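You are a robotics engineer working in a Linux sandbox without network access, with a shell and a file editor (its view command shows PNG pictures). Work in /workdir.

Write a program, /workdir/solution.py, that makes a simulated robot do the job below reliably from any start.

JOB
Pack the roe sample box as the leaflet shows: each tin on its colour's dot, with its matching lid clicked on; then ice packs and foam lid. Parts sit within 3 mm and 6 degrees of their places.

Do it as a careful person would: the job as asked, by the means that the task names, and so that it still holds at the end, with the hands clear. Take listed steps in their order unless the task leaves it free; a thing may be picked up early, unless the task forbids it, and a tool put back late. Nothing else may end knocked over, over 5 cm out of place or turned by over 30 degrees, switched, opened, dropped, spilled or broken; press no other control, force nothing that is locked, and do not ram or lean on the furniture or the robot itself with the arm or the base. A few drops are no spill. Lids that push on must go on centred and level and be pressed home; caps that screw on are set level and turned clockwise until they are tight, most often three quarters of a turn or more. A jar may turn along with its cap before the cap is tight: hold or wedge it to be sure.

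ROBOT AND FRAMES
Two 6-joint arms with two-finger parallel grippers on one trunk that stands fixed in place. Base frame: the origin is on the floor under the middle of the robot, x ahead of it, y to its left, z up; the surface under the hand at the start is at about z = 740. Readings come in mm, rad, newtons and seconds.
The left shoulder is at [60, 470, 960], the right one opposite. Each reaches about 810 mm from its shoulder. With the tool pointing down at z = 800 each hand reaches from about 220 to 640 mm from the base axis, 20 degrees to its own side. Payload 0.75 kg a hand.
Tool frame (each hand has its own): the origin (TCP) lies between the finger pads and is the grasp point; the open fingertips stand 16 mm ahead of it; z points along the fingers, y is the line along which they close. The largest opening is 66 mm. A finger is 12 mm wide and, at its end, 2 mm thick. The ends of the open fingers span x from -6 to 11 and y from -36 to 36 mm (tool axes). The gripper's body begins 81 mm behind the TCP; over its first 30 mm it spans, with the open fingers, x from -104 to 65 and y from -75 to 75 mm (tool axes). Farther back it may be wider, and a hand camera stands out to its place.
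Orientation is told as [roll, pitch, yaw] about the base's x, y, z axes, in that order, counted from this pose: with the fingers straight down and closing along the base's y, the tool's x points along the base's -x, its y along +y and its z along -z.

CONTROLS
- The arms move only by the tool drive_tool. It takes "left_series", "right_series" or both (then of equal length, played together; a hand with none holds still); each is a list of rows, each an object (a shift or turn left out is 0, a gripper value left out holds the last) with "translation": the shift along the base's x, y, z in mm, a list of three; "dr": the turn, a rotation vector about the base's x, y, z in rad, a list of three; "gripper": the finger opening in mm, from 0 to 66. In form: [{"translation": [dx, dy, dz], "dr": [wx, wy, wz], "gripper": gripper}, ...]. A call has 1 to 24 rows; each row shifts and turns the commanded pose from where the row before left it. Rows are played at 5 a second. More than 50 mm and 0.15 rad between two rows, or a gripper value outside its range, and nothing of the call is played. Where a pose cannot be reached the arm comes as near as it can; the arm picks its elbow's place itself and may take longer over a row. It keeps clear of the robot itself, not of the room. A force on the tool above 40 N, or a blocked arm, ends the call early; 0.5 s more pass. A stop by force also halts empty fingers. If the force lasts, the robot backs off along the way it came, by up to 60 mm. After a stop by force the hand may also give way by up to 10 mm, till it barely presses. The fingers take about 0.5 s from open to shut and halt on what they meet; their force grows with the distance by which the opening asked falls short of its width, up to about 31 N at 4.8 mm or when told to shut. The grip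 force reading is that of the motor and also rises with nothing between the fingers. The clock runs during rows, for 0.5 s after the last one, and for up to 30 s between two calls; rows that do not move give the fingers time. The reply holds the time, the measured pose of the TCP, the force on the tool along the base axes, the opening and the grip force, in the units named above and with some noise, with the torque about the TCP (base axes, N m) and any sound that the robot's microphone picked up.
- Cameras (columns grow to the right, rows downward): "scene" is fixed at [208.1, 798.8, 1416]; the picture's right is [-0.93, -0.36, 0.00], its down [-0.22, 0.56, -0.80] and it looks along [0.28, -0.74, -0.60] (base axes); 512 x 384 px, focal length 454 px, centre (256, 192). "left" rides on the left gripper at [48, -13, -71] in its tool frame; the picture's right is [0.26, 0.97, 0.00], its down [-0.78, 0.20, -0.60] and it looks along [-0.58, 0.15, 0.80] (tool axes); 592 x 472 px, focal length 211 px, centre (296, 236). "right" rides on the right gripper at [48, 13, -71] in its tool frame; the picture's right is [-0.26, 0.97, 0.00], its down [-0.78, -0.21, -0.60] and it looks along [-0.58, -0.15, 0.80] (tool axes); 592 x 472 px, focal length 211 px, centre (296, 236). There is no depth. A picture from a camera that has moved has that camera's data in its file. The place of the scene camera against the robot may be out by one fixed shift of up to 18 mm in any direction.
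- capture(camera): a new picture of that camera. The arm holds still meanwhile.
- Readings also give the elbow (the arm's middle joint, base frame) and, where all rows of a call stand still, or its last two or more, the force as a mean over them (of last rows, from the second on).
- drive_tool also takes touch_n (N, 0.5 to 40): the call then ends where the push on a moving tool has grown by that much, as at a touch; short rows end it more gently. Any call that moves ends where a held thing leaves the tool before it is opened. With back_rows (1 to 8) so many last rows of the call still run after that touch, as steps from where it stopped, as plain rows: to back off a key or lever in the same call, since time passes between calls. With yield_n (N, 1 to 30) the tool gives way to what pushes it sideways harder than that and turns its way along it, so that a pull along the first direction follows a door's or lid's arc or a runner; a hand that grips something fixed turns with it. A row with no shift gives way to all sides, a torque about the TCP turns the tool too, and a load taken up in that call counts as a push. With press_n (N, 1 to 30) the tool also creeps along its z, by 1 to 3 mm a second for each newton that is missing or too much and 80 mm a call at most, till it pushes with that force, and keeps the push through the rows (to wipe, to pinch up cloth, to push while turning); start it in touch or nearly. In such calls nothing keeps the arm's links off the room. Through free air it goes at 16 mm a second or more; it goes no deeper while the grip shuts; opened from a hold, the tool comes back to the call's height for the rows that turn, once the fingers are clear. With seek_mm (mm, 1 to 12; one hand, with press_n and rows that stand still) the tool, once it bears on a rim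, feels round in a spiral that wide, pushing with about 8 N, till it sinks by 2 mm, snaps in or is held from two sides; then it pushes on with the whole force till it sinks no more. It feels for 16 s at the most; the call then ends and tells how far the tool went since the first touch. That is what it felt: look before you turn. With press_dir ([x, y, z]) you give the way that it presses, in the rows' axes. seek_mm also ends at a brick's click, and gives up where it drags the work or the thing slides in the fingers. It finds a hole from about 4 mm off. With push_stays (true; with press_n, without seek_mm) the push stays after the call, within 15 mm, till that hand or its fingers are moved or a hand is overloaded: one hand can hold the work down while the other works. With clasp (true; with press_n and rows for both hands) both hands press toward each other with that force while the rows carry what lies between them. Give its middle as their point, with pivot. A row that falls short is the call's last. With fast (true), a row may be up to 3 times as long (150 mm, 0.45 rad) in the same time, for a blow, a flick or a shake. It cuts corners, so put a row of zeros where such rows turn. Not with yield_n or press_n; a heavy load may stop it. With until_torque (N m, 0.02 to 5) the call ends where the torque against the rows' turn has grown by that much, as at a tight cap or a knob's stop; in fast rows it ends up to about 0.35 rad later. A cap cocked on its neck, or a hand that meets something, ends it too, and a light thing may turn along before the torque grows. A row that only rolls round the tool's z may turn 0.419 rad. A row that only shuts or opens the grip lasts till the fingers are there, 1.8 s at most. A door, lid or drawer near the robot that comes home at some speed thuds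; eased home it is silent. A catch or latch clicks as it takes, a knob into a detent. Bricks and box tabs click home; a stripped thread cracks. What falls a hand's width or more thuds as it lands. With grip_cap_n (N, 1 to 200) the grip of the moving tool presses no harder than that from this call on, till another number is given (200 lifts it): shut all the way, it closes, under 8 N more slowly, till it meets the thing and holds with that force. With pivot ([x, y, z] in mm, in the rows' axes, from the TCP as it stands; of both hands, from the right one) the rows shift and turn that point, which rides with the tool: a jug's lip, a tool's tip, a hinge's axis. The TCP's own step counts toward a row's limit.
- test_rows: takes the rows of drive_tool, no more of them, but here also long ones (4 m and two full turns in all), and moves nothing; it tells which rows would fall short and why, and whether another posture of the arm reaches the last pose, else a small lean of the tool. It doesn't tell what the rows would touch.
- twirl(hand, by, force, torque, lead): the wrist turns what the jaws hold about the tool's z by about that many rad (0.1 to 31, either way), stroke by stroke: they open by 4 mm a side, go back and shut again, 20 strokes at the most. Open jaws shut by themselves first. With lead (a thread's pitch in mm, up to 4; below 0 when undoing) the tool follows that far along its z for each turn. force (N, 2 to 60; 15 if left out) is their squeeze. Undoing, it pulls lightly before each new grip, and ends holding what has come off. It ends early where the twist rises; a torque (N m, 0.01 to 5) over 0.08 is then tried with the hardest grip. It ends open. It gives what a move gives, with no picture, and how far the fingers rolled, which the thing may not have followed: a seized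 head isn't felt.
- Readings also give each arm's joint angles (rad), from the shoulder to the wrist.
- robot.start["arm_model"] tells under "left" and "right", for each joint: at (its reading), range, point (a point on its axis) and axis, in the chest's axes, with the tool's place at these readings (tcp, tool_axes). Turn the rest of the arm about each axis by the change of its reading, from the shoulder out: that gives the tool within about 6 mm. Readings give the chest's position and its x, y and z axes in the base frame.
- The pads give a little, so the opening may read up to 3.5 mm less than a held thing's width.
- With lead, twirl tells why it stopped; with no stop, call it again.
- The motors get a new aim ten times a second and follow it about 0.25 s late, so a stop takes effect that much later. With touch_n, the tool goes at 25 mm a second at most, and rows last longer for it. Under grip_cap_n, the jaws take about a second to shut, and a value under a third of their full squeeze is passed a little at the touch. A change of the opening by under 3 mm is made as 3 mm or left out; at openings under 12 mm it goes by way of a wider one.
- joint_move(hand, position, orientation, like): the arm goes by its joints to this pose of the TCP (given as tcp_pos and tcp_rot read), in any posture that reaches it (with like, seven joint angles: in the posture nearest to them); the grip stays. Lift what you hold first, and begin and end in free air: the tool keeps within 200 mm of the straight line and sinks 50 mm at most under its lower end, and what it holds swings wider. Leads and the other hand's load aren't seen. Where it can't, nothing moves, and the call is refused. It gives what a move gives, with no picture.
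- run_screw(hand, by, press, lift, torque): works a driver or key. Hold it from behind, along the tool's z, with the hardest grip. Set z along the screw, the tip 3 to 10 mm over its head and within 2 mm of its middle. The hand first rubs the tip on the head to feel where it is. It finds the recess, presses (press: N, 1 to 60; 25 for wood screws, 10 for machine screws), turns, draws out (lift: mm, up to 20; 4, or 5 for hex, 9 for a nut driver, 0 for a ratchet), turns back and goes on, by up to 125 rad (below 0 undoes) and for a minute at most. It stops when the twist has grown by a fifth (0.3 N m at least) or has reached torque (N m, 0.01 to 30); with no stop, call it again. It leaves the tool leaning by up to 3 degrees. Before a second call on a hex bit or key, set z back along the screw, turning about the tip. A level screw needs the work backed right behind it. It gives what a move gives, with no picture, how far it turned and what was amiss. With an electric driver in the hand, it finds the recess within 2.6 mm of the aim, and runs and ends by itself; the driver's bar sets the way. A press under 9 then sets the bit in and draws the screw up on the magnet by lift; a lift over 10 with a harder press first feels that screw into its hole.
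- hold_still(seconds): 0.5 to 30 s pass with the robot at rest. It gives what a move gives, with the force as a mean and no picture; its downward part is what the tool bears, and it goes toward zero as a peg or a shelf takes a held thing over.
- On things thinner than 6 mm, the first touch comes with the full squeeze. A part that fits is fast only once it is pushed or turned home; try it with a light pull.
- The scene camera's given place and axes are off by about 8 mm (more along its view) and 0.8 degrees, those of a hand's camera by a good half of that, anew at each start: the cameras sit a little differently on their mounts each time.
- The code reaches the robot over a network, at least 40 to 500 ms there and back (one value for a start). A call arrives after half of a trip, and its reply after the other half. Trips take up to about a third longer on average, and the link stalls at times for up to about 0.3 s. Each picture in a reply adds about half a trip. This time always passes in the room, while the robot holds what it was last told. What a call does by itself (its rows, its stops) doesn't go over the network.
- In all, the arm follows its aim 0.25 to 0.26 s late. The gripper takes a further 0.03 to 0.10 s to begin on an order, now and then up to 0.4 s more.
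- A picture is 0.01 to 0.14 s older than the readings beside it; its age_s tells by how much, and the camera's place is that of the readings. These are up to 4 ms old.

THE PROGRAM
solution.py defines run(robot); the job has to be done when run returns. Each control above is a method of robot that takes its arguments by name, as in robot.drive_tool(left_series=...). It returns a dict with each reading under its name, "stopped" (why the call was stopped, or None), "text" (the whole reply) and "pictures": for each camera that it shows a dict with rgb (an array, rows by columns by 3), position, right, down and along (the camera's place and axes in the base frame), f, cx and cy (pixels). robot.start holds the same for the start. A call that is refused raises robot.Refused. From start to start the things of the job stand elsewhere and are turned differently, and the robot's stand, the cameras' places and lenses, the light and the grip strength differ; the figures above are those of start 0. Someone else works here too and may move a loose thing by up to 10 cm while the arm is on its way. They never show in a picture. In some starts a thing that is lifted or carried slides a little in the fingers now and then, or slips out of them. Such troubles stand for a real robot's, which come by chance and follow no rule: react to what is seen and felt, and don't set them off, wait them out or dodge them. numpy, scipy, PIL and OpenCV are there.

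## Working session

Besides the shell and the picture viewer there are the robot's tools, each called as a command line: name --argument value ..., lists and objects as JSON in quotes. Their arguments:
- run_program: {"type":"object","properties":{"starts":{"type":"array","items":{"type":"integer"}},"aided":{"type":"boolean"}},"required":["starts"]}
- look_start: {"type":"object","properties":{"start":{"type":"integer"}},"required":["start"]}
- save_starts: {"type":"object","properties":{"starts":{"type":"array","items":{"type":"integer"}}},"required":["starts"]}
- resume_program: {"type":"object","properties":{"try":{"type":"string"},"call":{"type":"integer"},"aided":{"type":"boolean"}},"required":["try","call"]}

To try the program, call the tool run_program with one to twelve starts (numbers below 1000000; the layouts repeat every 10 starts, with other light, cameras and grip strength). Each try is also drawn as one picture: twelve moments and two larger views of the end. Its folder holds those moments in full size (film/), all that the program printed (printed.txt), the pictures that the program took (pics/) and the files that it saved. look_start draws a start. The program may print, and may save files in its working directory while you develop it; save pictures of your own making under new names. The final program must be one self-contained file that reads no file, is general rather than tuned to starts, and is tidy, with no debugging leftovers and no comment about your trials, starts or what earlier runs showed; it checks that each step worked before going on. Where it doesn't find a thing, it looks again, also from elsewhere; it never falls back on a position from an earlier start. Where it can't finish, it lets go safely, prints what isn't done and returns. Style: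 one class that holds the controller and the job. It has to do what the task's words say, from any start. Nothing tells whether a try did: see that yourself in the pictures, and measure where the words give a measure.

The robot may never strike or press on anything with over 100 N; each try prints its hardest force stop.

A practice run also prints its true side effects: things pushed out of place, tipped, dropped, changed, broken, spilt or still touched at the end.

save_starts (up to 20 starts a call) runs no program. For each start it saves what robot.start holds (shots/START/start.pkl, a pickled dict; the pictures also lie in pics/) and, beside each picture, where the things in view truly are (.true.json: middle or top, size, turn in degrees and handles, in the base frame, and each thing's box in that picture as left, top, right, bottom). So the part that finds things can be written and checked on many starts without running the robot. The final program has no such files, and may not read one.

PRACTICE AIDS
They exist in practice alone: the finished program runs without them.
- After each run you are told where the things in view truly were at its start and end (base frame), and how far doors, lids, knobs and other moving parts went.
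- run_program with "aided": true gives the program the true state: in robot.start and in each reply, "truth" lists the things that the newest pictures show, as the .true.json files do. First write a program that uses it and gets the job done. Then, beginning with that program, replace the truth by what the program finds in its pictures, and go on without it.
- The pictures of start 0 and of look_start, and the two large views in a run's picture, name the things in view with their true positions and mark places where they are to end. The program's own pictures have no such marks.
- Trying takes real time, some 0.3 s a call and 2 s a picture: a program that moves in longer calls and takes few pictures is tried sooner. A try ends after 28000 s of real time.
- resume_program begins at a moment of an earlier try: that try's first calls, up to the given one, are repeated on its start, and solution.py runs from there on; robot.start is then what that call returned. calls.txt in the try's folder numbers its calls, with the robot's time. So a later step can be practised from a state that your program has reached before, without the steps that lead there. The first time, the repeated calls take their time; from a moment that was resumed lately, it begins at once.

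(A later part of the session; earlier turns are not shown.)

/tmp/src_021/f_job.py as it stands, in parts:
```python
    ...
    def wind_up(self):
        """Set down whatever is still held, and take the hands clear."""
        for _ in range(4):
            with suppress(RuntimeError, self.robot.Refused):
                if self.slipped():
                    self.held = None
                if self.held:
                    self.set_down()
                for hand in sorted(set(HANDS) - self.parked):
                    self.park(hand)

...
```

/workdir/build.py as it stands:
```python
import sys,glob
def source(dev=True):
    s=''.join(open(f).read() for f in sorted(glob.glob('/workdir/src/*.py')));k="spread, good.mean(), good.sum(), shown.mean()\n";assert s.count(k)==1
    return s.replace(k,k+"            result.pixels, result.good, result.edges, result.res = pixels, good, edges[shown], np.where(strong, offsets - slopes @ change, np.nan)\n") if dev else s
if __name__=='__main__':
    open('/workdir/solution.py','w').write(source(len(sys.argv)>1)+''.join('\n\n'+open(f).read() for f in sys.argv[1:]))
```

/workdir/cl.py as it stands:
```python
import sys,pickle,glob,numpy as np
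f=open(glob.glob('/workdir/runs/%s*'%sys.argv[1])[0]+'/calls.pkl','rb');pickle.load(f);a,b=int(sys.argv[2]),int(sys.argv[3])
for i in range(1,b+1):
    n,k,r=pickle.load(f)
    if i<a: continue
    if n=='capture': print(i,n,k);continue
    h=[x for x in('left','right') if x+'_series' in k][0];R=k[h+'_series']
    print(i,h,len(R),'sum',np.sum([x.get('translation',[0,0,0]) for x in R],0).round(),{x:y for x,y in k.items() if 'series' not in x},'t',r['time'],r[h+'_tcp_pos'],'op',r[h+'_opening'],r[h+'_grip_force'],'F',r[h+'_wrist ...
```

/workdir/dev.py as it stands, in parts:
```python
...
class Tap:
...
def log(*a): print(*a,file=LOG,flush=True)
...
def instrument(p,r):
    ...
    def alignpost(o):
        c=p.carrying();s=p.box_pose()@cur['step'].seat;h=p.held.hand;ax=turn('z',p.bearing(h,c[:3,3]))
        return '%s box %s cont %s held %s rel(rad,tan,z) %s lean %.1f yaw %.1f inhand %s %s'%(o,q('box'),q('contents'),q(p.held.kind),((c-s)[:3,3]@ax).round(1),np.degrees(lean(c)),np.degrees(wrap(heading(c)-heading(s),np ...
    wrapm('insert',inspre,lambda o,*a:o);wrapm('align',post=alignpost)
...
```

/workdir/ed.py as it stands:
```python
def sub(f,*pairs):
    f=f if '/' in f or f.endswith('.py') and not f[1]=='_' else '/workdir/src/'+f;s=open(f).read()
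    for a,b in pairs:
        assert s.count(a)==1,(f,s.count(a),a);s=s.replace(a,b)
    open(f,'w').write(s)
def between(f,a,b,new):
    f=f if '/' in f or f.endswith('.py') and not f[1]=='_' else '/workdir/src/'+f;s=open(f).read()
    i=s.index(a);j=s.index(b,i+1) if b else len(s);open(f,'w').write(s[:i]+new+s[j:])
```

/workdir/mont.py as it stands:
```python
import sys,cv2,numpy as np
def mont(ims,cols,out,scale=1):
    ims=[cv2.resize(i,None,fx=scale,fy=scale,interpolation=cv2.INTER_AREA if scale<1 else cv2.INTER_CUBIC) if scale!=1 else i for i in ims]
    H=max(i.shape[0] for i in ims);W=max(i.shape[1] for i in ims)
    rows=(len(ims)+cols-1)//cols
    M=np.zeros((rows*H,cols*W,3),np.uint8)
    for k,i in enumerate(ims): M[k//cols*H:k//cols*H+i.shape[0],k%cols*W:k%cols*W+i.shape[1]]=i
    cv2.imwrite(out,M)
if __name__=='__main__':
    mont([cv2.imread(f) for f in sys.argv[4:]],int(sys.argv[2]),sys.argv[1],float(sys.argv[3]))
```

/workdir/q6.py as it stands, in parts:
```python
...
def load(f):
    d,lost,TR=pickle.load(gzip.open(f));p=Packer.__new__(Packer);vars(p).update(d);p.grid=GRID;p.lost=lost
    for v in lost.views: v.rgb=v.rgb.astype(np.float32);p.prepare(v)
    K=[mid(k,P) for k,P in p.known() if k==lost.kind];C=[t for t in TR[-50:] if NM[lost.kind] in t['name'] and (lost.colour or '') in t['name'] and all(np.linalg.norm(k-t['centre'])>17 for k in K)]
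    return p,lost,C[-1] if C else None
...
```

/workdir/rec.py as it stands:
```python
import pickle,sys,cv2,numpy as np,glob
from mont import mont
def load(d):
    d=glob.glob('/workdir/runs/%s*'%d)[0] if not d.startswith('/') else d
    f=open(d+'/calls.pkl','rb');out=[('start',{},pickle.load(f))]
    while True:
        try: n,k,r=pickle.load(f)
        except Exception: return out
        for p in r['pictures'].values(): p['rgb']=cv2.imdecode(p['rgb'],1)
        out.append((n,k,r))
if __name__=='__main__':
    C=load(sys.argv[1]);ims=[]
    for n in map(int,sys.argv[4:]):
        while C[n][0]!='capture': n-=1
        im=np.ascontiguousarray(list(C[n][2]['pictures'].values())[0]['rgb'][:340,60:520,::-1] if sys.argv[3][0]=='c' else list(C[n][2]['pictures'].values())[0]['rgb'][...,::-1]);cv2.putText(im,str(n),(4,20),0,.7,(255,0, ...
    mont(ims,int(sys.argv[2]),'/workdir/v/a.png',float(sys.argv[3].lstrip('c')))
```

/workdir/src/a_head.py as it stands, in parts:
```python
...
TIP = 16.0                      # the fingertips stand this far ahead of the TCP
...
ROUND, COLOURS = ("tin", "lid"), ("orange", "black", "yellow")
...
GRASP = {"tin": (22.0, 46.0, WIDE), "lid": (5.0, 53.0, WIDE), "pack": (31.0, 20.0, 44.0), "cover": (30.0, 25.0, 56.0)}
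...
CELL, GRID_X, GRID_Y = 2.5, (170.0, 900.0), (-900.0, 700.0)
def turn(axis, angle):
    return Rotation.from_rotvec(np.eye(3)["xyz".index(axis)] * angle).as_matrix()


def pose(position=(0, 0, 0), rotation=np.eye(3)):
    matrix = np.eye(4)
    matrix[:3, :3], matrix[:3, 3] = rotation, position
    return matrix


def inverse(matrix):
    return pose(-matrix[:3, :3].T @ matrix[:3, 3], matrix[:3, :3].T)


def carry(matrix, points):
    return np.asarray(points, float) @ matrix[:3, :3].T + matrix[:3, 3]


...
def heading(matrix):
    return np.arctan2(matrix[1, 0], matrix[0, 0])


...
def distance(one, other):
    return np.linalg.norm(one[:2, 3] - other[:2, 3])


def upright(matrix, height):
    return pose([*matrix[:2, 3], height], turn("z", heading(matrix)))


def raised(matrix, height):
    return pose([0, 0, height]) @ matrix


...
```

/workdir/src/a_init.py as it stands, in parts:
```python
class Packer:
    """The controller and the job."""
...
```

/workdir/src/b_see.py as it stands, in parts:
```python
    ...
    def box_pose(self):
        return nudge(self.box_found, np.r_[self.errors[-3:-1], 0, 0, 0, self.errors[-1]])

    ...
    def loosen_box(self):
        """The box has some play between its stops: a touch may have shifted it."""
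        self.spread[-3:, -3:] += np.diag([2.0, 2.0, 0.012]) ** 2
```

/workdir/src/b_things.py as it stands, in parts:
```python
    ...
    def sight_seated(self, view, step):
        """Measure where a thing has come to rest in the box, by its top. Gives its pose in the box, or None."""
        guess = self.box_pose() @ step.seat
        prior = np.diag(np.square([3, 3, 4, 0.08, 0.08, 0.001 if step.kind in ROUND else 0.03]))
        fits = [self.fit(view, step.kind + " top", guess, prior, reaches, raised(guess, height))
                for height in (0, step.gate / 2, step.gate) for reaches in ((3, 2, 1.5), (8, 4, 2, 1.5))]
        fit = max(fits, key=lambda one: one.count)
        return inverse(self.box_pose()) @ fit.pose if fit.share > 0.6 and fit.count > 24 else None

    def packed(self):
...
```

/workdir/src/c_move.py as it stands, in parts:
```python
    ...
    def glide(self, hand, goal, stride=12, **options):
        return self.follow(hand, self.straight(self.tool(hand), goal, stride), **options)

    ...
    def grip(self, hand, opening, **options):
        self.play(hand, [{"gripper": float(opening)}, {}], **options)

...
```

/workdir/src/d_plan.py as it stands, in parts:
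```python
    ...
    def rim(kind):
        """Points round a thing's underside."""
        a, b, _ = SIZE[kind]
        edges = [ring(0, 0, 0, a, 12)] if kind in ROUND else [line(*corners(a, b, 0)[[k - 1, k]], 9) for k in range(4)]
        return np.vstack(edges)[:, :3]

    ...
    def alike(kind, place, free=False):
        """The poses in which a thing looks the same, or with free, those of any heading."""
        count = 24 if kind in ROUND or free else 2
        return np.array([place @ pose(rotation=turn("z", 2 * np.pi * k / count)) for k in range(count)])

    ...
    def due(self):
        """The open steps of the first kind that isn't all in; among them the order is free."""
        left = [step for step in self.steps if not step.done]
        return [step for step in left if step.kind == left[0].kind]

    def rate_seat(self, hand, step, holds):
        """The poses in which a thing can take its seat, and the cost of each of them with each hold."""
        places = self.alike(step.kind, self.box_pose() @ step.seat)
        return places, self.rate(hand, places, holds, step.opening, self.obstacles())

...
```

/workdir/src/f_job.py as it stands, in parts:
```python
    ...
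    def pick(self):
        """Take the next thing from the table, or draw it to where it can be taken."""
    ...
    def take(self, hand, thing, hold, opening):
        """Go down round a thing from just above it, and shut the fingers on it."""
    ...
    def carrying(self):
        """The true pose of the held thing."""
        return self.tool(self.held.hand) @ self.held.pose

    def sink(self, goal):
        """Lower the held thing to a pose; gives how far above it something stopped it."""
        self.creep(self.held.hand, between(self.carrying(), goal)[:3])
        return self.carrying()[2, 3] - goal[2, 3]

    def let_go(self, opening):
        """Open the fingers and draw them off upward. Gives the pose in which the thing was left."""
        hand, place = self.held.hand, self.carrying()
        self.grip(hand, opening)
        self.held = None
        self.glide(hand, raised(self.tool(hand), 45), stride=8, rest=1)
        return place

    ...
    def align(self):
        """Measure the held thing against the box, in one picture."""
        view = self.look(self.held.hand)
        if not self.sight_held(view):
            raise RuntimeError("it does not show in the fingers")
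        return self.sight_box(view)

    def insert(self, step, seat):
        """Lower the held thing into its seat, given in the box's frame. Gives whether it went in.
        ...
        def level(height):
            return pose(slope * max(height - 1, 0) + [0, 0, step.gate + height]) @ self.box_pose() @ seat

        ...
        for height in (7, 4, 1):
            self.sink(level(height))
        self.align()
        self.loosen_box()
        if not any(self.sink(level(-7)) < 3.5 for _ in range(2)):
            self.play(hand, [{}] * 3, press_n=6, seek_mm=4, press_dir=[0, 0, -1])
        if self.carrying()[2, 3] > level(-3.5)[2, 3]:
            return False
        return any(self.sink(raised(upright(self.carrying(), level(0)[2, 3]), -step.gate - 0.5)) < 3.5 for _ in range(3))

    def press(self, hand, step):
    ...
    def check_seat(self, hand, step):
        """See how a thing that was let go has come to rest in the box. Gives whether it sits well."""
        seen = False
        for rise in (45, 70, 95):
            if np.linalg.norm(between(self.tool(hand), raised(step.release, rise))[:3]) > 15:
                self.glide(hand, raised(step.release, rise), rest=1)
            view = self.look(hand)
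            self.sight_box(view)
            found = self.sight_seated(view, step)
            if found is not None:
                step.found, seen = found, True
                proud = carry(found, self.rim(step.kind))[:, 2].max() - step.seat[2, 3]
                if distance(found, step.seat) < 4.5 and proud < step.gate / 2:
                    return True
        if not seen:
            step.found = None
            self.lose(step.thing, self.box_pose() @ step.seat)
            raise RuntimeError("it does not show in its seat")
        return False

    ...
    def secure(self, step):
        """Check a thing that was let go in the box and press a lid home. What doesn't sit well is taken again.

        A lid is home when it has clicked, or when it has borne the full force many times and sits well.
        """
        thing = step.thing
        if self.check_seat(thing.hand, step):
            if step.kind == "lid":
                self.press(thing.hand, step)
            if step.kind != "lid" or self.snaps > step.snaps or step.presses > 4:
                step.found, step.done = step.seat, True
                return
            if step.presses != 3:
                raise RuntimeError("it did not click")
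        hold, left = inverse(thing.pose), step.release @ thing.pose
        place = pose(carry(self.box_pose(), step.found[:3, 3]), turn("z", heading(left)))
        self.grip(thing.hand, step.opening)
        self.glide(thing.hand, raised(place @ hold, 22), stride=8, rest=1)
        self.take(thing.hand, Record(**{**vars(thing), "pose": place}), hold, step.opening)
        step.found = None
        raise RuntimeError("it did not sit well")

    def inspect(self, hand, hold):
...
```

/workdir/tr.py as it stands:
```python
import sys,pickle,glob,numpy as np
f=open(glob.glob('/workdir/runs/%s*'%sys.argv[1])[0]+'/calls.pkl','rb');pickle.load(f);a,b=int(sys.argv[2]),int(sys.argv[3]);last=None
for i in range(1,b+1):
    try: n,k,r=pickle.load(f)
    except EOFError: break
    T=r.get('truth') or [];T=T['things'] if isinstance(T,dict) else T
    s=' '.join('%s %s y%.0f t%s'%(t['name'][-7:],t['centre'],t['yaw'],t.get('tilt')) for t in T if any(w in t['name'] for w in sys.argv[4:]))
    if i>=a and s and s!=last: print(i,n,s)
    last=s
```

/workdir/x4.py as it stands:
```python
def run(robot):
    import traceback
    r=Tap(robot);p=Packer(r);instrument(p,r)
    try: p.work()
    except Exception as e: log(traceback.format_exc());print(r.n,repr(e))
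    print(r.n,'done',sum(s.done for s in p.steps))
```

```bash
cd /workdir && export OMP_NUM_THREADS=1 && cat > /tmp/e.py <<'E'
from ed import *
sub('f_job.py',('''        return any(self.sink(raised(upright(self.carrying(), level(0)[2, 3]), -step.gate - 0.5)) < 3.5 for _ in range(3))
''','''        down = any(self.sink(raised(upright(self.carrying(), level(0)[2, 3]), -step.gate - 0.5)) < 3.5 for _ in range(3))
        return down if step.kind in ROUND else self.jiggle(step, seat)

    def jiggle(self, step, seat):
        """A long thing that catches on one side tilts in the fingers. Lead it round its seat, bearing down, till it drops in."""
        hand = self.held.hand
        for radius in (3.5, 5.5, None):
            self.align()
            if self.sits_well(step, inverse(self.box_pose()) @ self.carrying()):
                return True
            if radius:
                tool, middle = self.tool(hand), between(self.carrying(), self.box_pose() @ seat)[:3] * [1, 1, 0]
                circle = [middle + radius * turn("z", angle)[:, 0] for angle in np.arange(9) * np.pi / 4]
                self.follow(hand, [pose(shift) @ tool for shift in circle + [middle]], rest=2, press_n=3, press_dir=[0, 0, -1])
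                self.loosen_box()
        return False

    def sits_well(self, step, place):
        """Whether a pose, given in the box's frame, is in a step's seat all round."""
        proud = carry(place, self.rim(step.kind))[:, 2].max() - step.seat[2, 3]
        return distance(place, step.seat) < 4.5 and proud < step.gate / 2
'''),('''                proud = carry(found, self.rim(step.kind))[:, 2].max() - step.seat[2, 3]
                if distance(found, step.seat) < 4.5 and proud < step.gate / 2:
''','''                if self.sits_well(step, found):
'''),('''        hold, left = inverse(thing.pose), step.release @ thing.pose
        place = pose(carry(self.box_pose(), step.found[:3, 3]), turn("z", heading(left)))
        self.grip(thing.hand, step.opening)
        self.glide(thing.hand, raised(place @ hold, 22), stride=8, rest=1)
        self.take(thing.hand, Record(**{**vars(thing), "pose": place}), hold, step.opening)
        step.found = None
        raise RuntimeError("it did not sit well")
''','''        self.take_back(step)
        raise RuntimeError("it did not sit well")

    def take_back(self, step):
        """Take a thing out of its seat again, by the hold that it was let go from."""
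        thing, hold = step.thing, inverse(step.thing.pose)
        ways = self.alike(step.kind, self.box_pose() @ step.found)
        place = min(ways, key=lambda way: np.linalg.norm(between(way @ hold, step.release)[3:]))
        self.grip(thing.hand, step.opening)
        self.glide(thing.hand, raised(place @ hold, 22), stride=8, rest=1)
        self.take(thing.hand, Record(**{**vars(thing), "pose": place}), hold, step.opening)
        step.found = None
'''))
sub('b_things.py',('''        fits = [self.fit(view, step.kind + " top", guess, prior, reaches, raised(guess, height))
                for height in (0, step.gate / 2, step.gate) for reaches in ((3, 2, 1.5), (8, 4, 2, 1.5))]
        fit = max(fits, key=lambda one: one.count)
        return inverse(self.box_pose()) @ fit.pose if fit.share > 0.6 and fit.count > 24 else None
''','''        searches, least = ((3, 2, 1.5), (8, 4, 2, 1.5)), 0.6
        if step.kind == "cover":
            searches, least = searches + ((30, 16, 8, 4, 2, 1.5),), 0.88
        fits = [self.fit(view, step.kind + " top", guess, prior, reaches, raised(guess, height))
                for height in (0, step.gate / 2, step.gate) for reaches in searches]
        fit = max(fits, key=lambda one: one.count)
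        return inverse(self.box_pose()) @ fit.pose if fit.share > least and fit.count > 24 else None
'''))
E
PYTHONPATH=/workdir python3 /tmp/e.py; cat > x9.py <<'E'
def bench(p,r,offs):
    step=p.due()[0];h=p.held.hand;res=[];jig=[0];fo=p.follow
    def follow(*a,**k):
        jig[0]+='press_n' in k;return fo(*a,**k)
    p.follow=follow
    nm={'cover':'box lid','pack':'pack'}[step.kind]
    for off in offs:
        ways=[(c.min(),s,pl[c.argmin()]) for s in p.due() for pl,c in [p.rate_seat(h,s,inverse(p.held.pose)[None])]];_,step,place=min(ways,key=lambda w:w[0])
        seat=pose([off[0],off[1],0])@inverse(p.box_pose())@place@pose(rotation=turn('z',np.radians(off[2])));jig[0]=0;log(r.n,'TRIAL',off)
        try: ok=p.insert(step,seat)
        except RuntimeError as e: ok=str(e)[-12:]
        step.thing,step.release,step.found=p.held,p.tool(h),step.seat;p.let_go(step.opening);good=p.check_seat(h,step)
        T=r.last['truth'];T=T['things'] if isinstance(T,dict) else T;B=[t for t in T if 'sample' in t['name']][0];c=min([t for t in T if nm in t['name']],key=lambda t:np.hypot(*(p.box_pose()@step.seat)[:2,3]-t['centre'][:2]))
        print(off,ok,'jig',jig[0],'seen',good,'true',(np.array(c['centre'])-B['centre']).astype(int),c['tilt'],'x %.1f'%step.thing.pose[0,3]);p.take_back(step)
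def run(robot):
    import traceback,gzip,glob
    d,n,*opt=open('/workdir/resume.txt').read().split()
    r=Tap(robot);p=Packer.__new__(Packer);vars(p).update(pickle.load(gzip.open(glob.glob('/workdir/runs/%s*'%d)[0]+'/states/%s.pkl.gz'%n)))
    x,y=np.meshgrid(np.arange(*GRID_X,CELL),np.arange(*GRID_Y,CELL),indexing='ij');p.grid=np.dstack([x,y,0*x]);p.robot=r
    instrument(p,r)
    try:
        if not p.held: p.pick()
        bench(p,r,eval(''.join(opt)))
    except Exception as e: log(traceback.format_exc());print(r.n,repr(e))
E
echo "025_start54 724 [(0,0,0),(2.5,0,0),(-2.5,0,0),(0,2.5,0),(0,-2.5,0),(0,0,.8),(0,0,-.8),(2.5,2.5,0),(-2.5,-2.5,0),(2.5,-2.5,.5),(-2.5,2.5,-.5),(0,0,0)]" > resume.txt; python3 build.py dev.py x4.py x9.py
```

```text
(no output)
```

resume_program --try "025_start54" --call 724 --aided true

```text
start 54: the program ran to its end; ended at 1121 s after 75 calls; force stops 0; side effects: rb cover is still touched; picture: runs/027_start54/film.png
truly, at the start (base frame, mm): orange roe tin middle [379.0, 84.0, 757.0], turned -77.0 degrees; orange roe tin middle [514.0, -76.0, 757.0], turned -81.0 degrees; black roe tin middle [589.0, 115.0, 757.0], turned -47.0 degrees; black roe tin middle [647.0, -255.0, 757.0], turned -20.0 degrees; yellow roe tin middle [281.0, 15.0, 757.0], turned 66.0 degrees; yellow roe tin middle [512.0, 206.0, 757.0], turned -132.0 degrees; small ice pack middle [337.0, -240.0, 760.0], turned -93.0 degrees; small ice pack middle [324.0, -401.0, 760.0], turned 39.0 degrees; foam box lid middle [386.0, -681.0, 762.0], turned -80.0 degrees; orange tin lid middle [360.0, 231.0, 746.0], turned 153.0 degrees; orange tin lid middle [276.0, -226.0, 746.0], turned -164.0 degrees; black tin lid middle [575.0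, 19.0, 746.0], turned 25.0 degrees; black tin lid middle [291.0, -112.0, 746.0], turned 61.0 degrees; yellow tin lid middle [243.0, 112.0, 746.0], turned -52.0 degrees; yellow tin lid middle [383.0, -19.0, 746.0], turned 120.0 degrees; foam sample box middle [495.0, -300.0, 771.0], turned -90.0 degrees
truly, at the end (base frame, mm): foam box lid middle [492.0, -299.0, 817.0], turned 90.0 degrees; foam sample box middle [493.0, -299.0, 771.0], turned -90.0 degrees; leaflet middle [800.0, -192.0, 873.0], turned -89.0 degrees
(0, 0, 0) True jig 1 seen True true [-1 -1 46] 0 x -3.3
(2.5, 0, 0) True jig 1 seen True true [-1  1 46] 0 x -4.1
75 RuntimeError('the grip missed')
```

```bash
cd /workdir && tail -32 runs/027_start54/log.txt | cut -c1-190 | sed 's/box 0.00\/0 //;s/cont 0.00\/0 //;s/rel(rad,tan,z)//'; python3 cl.py 027_start54 68 75; python3 tr.py 027_start54 55 75 'box lid' sample
```

```text
47 insert cover [0. 0.] right
49   align False held 0.90/47  [-1.2 10.6 49.7] lean 0.7 yaw -0.6 inhand [-4.2 -0.3 40.5] est-true [-1.2 -0.7 -1.3]
51   align False held 0.87/45  [ 2.1  7.8 39.2] lean 0.5 yaw -0.2 inhand [-4.2 -0.3 40.5] est-true [-1.1 -1.  -0.8]
52   sink [ 0.9 -0.3  0.3  0.2 -0.4 -0.2] F[2. 1. 4.] op25.2  
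53   sink [ 0.6  0.8  0.5  0.2 -0.5 -0.2] F[3. 1. 4.] op25.2  
54   sink [ 0.  -0.3 -0.3  0.2 -0.6 -0.2] F[1. 2. 3.] op25.2  
55   align False held 0.98/51  [-1.5  0.1 17.5] lean 0.5 yaw -0.1 inhand [-4.1 -0.5 40.3] est-true [-1.5 -1.4 -1.5]
56   sink [-0.2  0.7 -0.2  0.1 -0.4 -0.1] F[2. 2. 5.] op25.2  
57   sink [ 0.2  0.8 -0.3  0.1 -0.4 -0.1] F[3. 1. 4.] op25.2  
58   sink [ 1.1 -1.2  0.8  0.1 -0.6 -0.1] F[2. 2. 3.] op25.2  
59   align False held 0.98/51  [-1.5 -3.8  8.7] lean 0.5 yaw -0.1 inhand [-4.1 -0.4 40.3] est-true [-1.1 -1.1 -1.3]
60   sink [ 1.4 -0.4  2.2  0.1 -0.6 -0. ] F[ 0. -0.  8.] op25.2  
61   sink [ 0.5  0.1  2.4  0.1 -0.7  0. ] F[0. 0. 9.] op25.2  
62   align False held 0.98/51  [-1.1 -4.4  1.9] lean 1.0 yaw -0.2 inhand [-3.4  0.  40.3] est-true [-1.5 -1.6 -1.1]
64   align False held 0.98/52  [ 1.4 -0.7 -1.8] lean 0.3 yaw 0.1 inhand [-4.1  0.3 39.5] est-true [-0.5 -1.1 -0.8]
64   insert True
67   sight_seated top 1.00/78 [ 0.5 -2.2 -0.1  0.   0.1  0.1] est-true [-1.2 -1.5 -0.1]
73   lower True [ 0.3  0.6  0.3  0.6 -1.4 -0.2] F[2. 0. 5.] op55.2  
Traceback (most recent call last):
  File "solution.py", line 1863, in run
    bench(p,r,eval(''.join(opt)))
    ~~~~~^^^^^^^^^^^^^^^^^^^^^^^^
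  File "solution.py", line 1854, in bench
    print(off,ok,'jig',jig[0],'seen',good,'true',(np.array(c['centre'])-B['centre']).astype(int),c['tilt'],'x %.1f'%step.thing.pose[0,3]);p.take_back(step)
                                                                                                                                          ~~~~~~~~~~~^^^^^^
  File "solution.py", line 1495, in take_back
    self.take(thing.hand, Record(**{**vars(thing), "pose": place}), hold, step.opening)
    ~~~~~~~~~^^^^^^^^^^^^^^^^^^^^^^^^^^^^^^^^^^^^^^^^^^^^^^^^^^^^^^^^^^^^^^^^^^^^^^^^^^
  File "solution.py", line 1311, in take
    raise RuntimeError("the grip missed")
RuntimeError: the grip missed

68 right 2 sum [0 0 0] {} t 1107.8 [493.6, -297.2, 867.1] op 55.2 0.0 F [1.2, 0.2, -6.0] None []
69 right 3 sum [ -5.  -1. -16.] {} t 1109.1 [490.8, -296.2, 857.5] op 55.2 0.1 F [13.3, 5.1, -2.7] None []
70 right 2 sum [  1.   0. -10.] {} t 1110.2 [492.9, -295.4, 855.1] op 55.2 0.1 F [5.7, 2.9, 2.9] None []
71 right 2 sum [ -1.  -1. -10.] {} t 1111.2 [492.9, -295.6, 848.7] op 55.2 0.1 F [2.2, 1.3, 4.4] None []
72 right 2 sum [ -1.  -0. -10.] {} t 1112.3 [492.1, -295.8, 838.6] op 55.2 0.0 F [2.2, 0.7, 4.1] None []
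73 right 1 sum [-1. -0. -5.] {} t 1113.2 [491.9, -295.4, 834.3] op 55.2 0.1 F [2.2, 0.4, 5.2] None []
74 right 2 sum [0 0 0] {'grip_cap_n': 9} t 1119.0 [490.4, -294.8, 833.1] op 35.3 5.5 F [1.0, 0.7, 4.7] None []
75 right 2 sum [0 0 0] {} t 1121.1 [491.8, -295.4, 834.2] op 55.2 0.0 F [-2.2, -0.8, 0.9] None []
56 drive_tool box lid [493.0, -300.0, 832.0] y90 t1 ple box [493.0, -300.0, 771.0] y-90 t0
57 drive_tool box lid [494.0, -300.0, 829.0] y90 t1 ple box [493.0, -300.0, 771.0] y-90 t0
58 drive_tool box lid [494.0, -303.0, 827.0] y90 t1 ple box [493.0, -300.0, 771.0] y-90 t0
60 drive_tool box lid [495.0, -303.0, 820.0] y90 t1 ple box [493.0, -300.0, 771.0] y-90 t0
63 drive_tool box lid [496.0, -299.0, 816.0] y90 t0 ple box [494.0, -300.0, 771.0] y-90 t0
65 drive_tool box lid [492.0, -299.0, 817.0] y90 t0 ple box [493.0, -300.0, 771.0] y-90 t0
74 drive_tool box lid [495.0, -299.0, 816.0] y90 t0 ple box [494.0, -299.0, 771.0] y-90 t0
75 drive_tool box lid [492.0, -299.0, 817.0] y90 t0 ple box [493.0, -299.0, 771.0] y-90 t0
```

```bash
cd /workdir && export OMP_NUM_THREADS=1 && cat > /tmp/e.py <<'E'
from ed import *
sub('f_job.py',('''        thing, hold = step.thing, inverse(step.thing.pose)
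''','''        thing, hold = step.thing, inverse(step.thing.pose)
        hold = raised(hold, GRASP[step.kind][0] - carry(hold, [0, 0, TIP])[2])
'''))
sub('/workdir/x9.py',(";p.take_back(step)",'''
        for _ in range(4):
            try: p.take_back(step);break
            except RuntimeError as e: print(e);p.check_seat(h,step)'''))
E
PYTHONPATH=/workdir python3 /tmp/e.py; python3 build.py dev.py x4.py x9.py
```

```text
(no output)
```

resume_program --try "025_start54" --call 724 --aided true

```text
start 54: the program ran to its end; ended at 1407 s after 352 calls; force stops 0; side effects: rb cover is still touched; picture: runs/028_start54/film.png
truly, at the start (base frame, mm): orange roe tin middle [379.0, 84.0, 757.0], turned -77.0 degrees; orange roe tin middle [514.0, -76.0, 757.0], turned -81.0 degrees; black roe tin middle [589.0, 115.0, 757.0], turned -47.0 degrees; black roe tin middle [647.0, -255.0, 757.0], turned -20.0 degrees; yellow roe tin middle [281.0, 15.0, 757.0], turned 66.0 degrees; yellow roe tin middle [512.0, 206.0, 757.0], turned -132.0 degrees; small ice pack middle [337.0, -240.0, 760.0], turned -93.0 degrees; small ice pack middle [324.0, -401.0, 760.0], turned 39.0 degrees; foam box lid middle [386.0, -681.0, 762.0], turned -80.0 degrees; orange tin lid middle [360.0, 231.0, 746.0], turned 153.0 degrees; orange tin lid middle [276.0, -226.0, 746.0], turned -164.0 degrees; black tin lid middle [575.0, 19.0, 746.0], turned 25.0 degrees; black tin lid middle [291.0, -112.0, 746.0], turned 61.0 degrees; yellow tin lid middle [243.0, 112.0, 746.0], turned -52.0 degrees; yellow tin lid middle [383.0, -19.0, 746.0], turned 120.0 degrees; foam sample box middle [495.0, -300.0, 771.0], turned -90.0 degrees
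truly, at the end (base frame, mm): foam box lid middle [493.0, -298.0, 817.0], turned 90.0 degrees; foam sample box middle [494.0, -298.0, 771.0], turned -90.0 degrees; leaflet middle [800.0, -192.0, 873.0], turned -89.0 degrees
(0, 0, 0) True jig 1 seen True true [-1 -1 46] 0 x -4.1
(2.5, 0, 0) True jig 0 seen True true [ 1 -1 46] 0 x -5.2
(-2.5, 0, 0) True jig 0 seen True true [ 0  1 46] 0 x -6.3
(0, 2.5, 0) True jig 0 seen True true [ 1 -1 46] 0 x -8.3
(0, -2.5, 0) True jig 0 seen True true [-1  0 46] 0 x -10.6
(0, 0, 0.8) True jig 0 seen True true [ 0 -1 46] 0 x -10.4
(0, 0, -0.8) True jig 0 seen True true [ 0  0 46] 0 x -11.8
(2.5, 2.5, 0)  the fingers jig 2 seen True true [-1 -1 46] 0 x -11.3
(-2.5, -2.5, 0) True jig 1 seen True true [ 0  0 46] 0 x -13.3
(2.5, -2.5, 0.5) True jig 1 seen True true [ 0 -1 46] 0 x -15.6
(-2.5, 2.5, -0.5) True jig 2 seen True true [-1  0 46] 0 x -16.5
(0, 0, 0) True jig 0 seen True true [ 1  0 46] 0 x -18.7
```

```bash
cd /workdir && echo "025_start54 599 [(0,0,0),(2.5,0,0),(-2.5,0,0),(0,3,0),(0,-3,0),(0,0,1.5),(0,0,-1.5),(2,3,0),(-2,-3,0),(0,5,0),(0,-5,0),(0,0,0)]" > resume.txt
```

```text
(no output)
```

resume_program --try "025_start54" --call 599 --aided true

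```text
start 54: the program ran to its end; ended at 1235 s after 343 calls; force stops 1, the hardest at 40 N; side effects: rb ice1 is still touched; picture: runs/029_start54/film.png
truly, at the start (base frame, mm): orange roe tin middle [379.0, 84.0, 757.0], turned -77.0 degrees; orange roe tin middle [514.0, -76.0, 757.0], turned -81.0 degrees; black roe tin middle [589.0, 115.0, 757.0], turned -47.0 degrees; black roe tin middle [647.0, -255.0, 757.0], turned -20.0 degrees; yellow roe tin middle [281.0, 15.0, 757.0], turned 66.0 degrees; yellow roe tin middle [512.0, 206.0, 757.0], turned -132.0 degrees; small ice pack middle [337.0, -240.0, 760.0], turned -93.0 degrees; small ice pack middle [324.0, -401.0, 760.0], turned 39.0 degrees; foam box lid middle [386.0, -681.0, 762.0], turned -80.0 degrees; orange tin lid middle [360.0, 231.0, 746.0], turned 153.0 degrees; orange tin lid middle [276.0, -226.0, 746.0], turned -164.0 degrees; black tin lid middle [575.0, 19.0, 746.0], turned 25.0 degrees; black tin lid middle [291.0, -112.0, 746.0], turned 61.0 degrees; yellow tin lid middle [243.0, 112.0, 746.0], turned -52.0 degrees; yellow tin lid middle [383.0, -19.0, 746.0], turned 120.0 degrees; foam sample box middle [495.0, -300.0, 771.0], turned -90.0 degrees
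truly, at the end (base frame, mm): orange roe tin middle [462.0, -230.0, 770.0], turned -133.0 degrees; black roe tin middle [461.0, -300.0, 770.0], turned -75.0 degrees; black roe tin middle [531.0, -301.0, 770.0], turned -19.0 degrees; yellow roe tin middle [530.0, -371.0, 770.0], turned 36.0 degrees; yellow roe tin middle [461.0, -370.0, 770.0], turned 139.0 degrees; small ice pack middle [337.0, -240.0, 760.0], turned -93.0 degrees; small ice pack middle [496.0, -423.0, 773.0], turned -1.0 degrees; foam box lid middle [386.0, -681.0, 762.0], turned -80.0 degrees; orange tin lid middle [530.0, -231.0, 784.0], turned 76.0 degrees; orange tin lid middle [462.0, -230.0, 785.0], turned -149.0 degrees; black tin lid middle [531.0, -301.0, 784.0], turned -60.0 degrees; black tin lid middle [461.0, -300.0, 784.0], turned 31.0 degrees; yellow tin lid middle [461.0, -370.0, 785.0], turned -35.0 degrees; yellow tin lid middle [530.0, -371.0, 784.0], turned 76.0 degrees; foam sample box middle [496.0, -300.0, 771.0], turned -90.0 degrees; leaflet middle [800.0, -192.0, 873.0], turned -89.0 degrees
(0, 0, 0) True jig 2 seen True true [   0 -122    3] 0 x -0.2
(2.5, 0, 0) True jig 0 seen True true [   1 -122    3] 0 x -0.0
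(-2.5, 0, 0) True jig 0 seen True true [   0 -122    3] 0 x -0.1
(0, 3, 0) True jig 1 seen True true [  -1 -121    3] 0 x 0.4
(0, -3, 0) True jig 0 seen True true [  -2 -122    3] 0 x 0.7
(0, 0, 1.5) True jig 0 seen True true [  -2 -123    3] 0 x 0.3
(0, 0, -1.5) True jig 0 seen True true [  -1 -122    3] 0 x 0.2
(2, 3, 0) True jig 2 seen True true [  -1 -122    2] 0 x 3.2
(-2, -3, 0) True jig 0 seen True true [  -2 -121    2] 0 x 2.9
(0, 5, 0) True jig 1 seen True true [  -1 -121    2] 0 x 3.4
(0, -5, 0) True jig 0 seen True true [  -1 -122    2] 0 x 4.7
(0, 0, 0) True jig 0 seen True true [   0 -122    2] 0 x 5.3
```

```bash
cd /workdir && awk '$1<=36' runs/029_start54/log.txt | tail -22 | cut -c1-200 | sed 's/rel(rad,tan,z)//'; grep -n "passed its" runs/029_start54/log.txt | cut -c1-200; python3 tr.py 029_start54 22 36 'pack' sample | cut -c1-200
```

```text
11   lower True [ 0.4  0.1  0.2 -0.2 -0.2  0.1] F[ 2. -0.  6.] op43.9  
12   pick held [ 0.   0.  46.7] op 19.2
12 TRIAL (0, 0, 0)
12 insert pack [122.   0.] right
15   align True box 0.85/22 cont 0.74/114 held 0.87/65  [10.7 13.7 60.3] lean 1.2 yaw 0.1 inhand [-0.8 -0.3 47.3] est-true [ 0.8 -0.9 -1.7]
17   align True box 1.00/19 cont 0.65/83 held 0.78/60  [ 5.   7.4 43.9] lean 0.5 yaw -0.3 inhand [-0.5 -0.8 46.7] est-true [-0.6 -1.  -0.1]
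18   sink [ 1.3  0.1  0.2 -0.4 -0.3 -0.3] F[2. 1. 3.] op19.2  
19   sink [ 0.2 -0.2 -1.  -0.4 -0.3 -0.3] F[2. 1. 4.] op19.2  
20   sink [-0.4 -0.3  0.1 -0.4 -0.3 -0.3] F[-1. -0.  2.] op19.2  
21   align True box 1.00/23 cont 0.67/55 held 0.91/69  [-0.3  3.  21.2] lean 0.7 yaw -0.4 inhand [-0.2 -0.9 46.9] est-true [-0.5 -1.1 -0.8]
22   sink [-3.3  0.3 -1.  -0.6  1.  -0.4] F[-13.  -1.   1.] op19.2  
23   sink [-1.4 -1.  -0.4 -0.6  1.1 -0.5] F[-12.  -0.   2.] op19.2  
24   sink [-0.8 -0.1  1.  -0.7  1.3 -0.4] F[-11.  -1.   2.] op19.2  
25   align True box 1.00/22 cont 0.69/40 held 0.91/69  [-0.2  0.2 13.4] lean 1.6 yaw -0.4 inhand [-0.  -0.8 46.8] est-true [-1.1 -1.8 -0.6]
26   sink [ 3.   0.2  5.9 -0.6  0.7 -0.4] F[-3. -0.  8.] op19.2  
27   sink [ 1.9 -0.5  1.8 -0.5  0.7  0.1] F[-4.  1.  9.] op19.4  
28   sink [-1.   0.   3.8 -0.4  0.7 -0.2] F[-8. -1. 20.] op19.2  
29   sink [ 0.3 -0.   3.5 -0.5  0.7  0. ] F[-11.  -0.  26.] op19.2  
30   align True box 0.67/16 cont 0.85/35 held 0.91/75  [2.  0.  3.1] lean 4.2 yaw -0.5 inhand [-4.2 -0.6 46.5] est-true [ 1.7 -0.7 -0.9]
32   align True box 1.00/21 cont 0.85/35 held 0.88/72  [ 2.9 -1.   4.4] lean 4.5 yaw -0.5 inhand [-4.5 -0.4 46.3] est-true [ 1.9 -0.6 -0.6]
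34   align True box 0.95/20 cont 0.84/31 held 0.88/63  [-0.4 -0.4 -0.2] lean 0.6 yaw -0.2 inhand [-0.2  0.  45.8] est-true [-0.8 -0.4 -0.2]
34   insert True
165:224   play F[-4.  0.  3.] op19.2 stopped in row 1 (right hand): the force on the tool passed its limit at 40 N (the reading 
166:224   sink [ 2.4  0.4  6.4  0.7 -1.5  0. ] F[-4.  0.  3.] op19.2 stopped in row 1 (right hand): the force on the tool passed its limit at 40 N (the reading 
22 drive_tool ce pack [337.0, -240.0, 760.0] y-93 t0 ce pack [494.0, -417.0, 792.0] y0 t2 ple box [495.0, -299.0, 771.0] y-90 t0
23 drive_tool ce pack [337.0, -240.0, 760.0] y-93 t0 ce pack [495.0, -420.0, 790.0] y0 t2 ple box [495.0, -299.0, 771.0] y-90 t0
24 drive_tool ce pack [337.0, -240.0, 760.0] y-93 t0 ce pack [495.0, -420.0, 788.0] y0 t2 ple box [495.0, -299.0, 771.0] y-90 t0
25 capture ce pack [337.0, -240.0, 760.0] y-93 t0 ce pack [496.0, -419.0, 788.0] y0 t2 ple box [495.0, -299.0, 771.0] y-90 t0
26 drive_tool ce pack [337.0, -240.0, 760.0] y-93 t0 ce pack [499.0, -419.0, 785.0] y0 t1 ple box [496.0, -299.0, 771.0] y-90 t0
27 drive_tool ce pack [337.0, -240.0, 760.0] y-93 t0 ce pack [498.0, -420.0, 782.0] y1 t2 ple box [497.0, -299.0, 771.0] y-90 t1
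28 drive_tool ce pack [337.0, -240.0, 760.0] y-93 t0 ce pack [498.0, -420.0, 778.0] y0 t5 ple box [497.0, -299.0, 771.0] y-90 t1
31 drive_tool ce pack [337.0, -240.0, 760.0] y-93 t0 ce pack [498.0, -420.0, 779.0] y0 t5 ple box [497.0, -298.0, 771.0] y-90 t0
33 drive_tool ce pack [337.0, -240.0, 760.0] y-93 t0 ce pack [497.0, -421.0, 774.0] y0 t1 ple box [497.0, -299.0, 771.0] y-90 t0
35 drive_tool ce pack [337.0, -240.0, 760.0] y-93 t0 ce pack [497.0, -421.0, 774.0] y0 t0 ple box [497.0, -299.0, 771.0] y-90 t0
```

```bash
cd /workdir && python3 rec.py 025_start60 3 0.7 745 747 749 751 763 767
```

```text
(no output)
```

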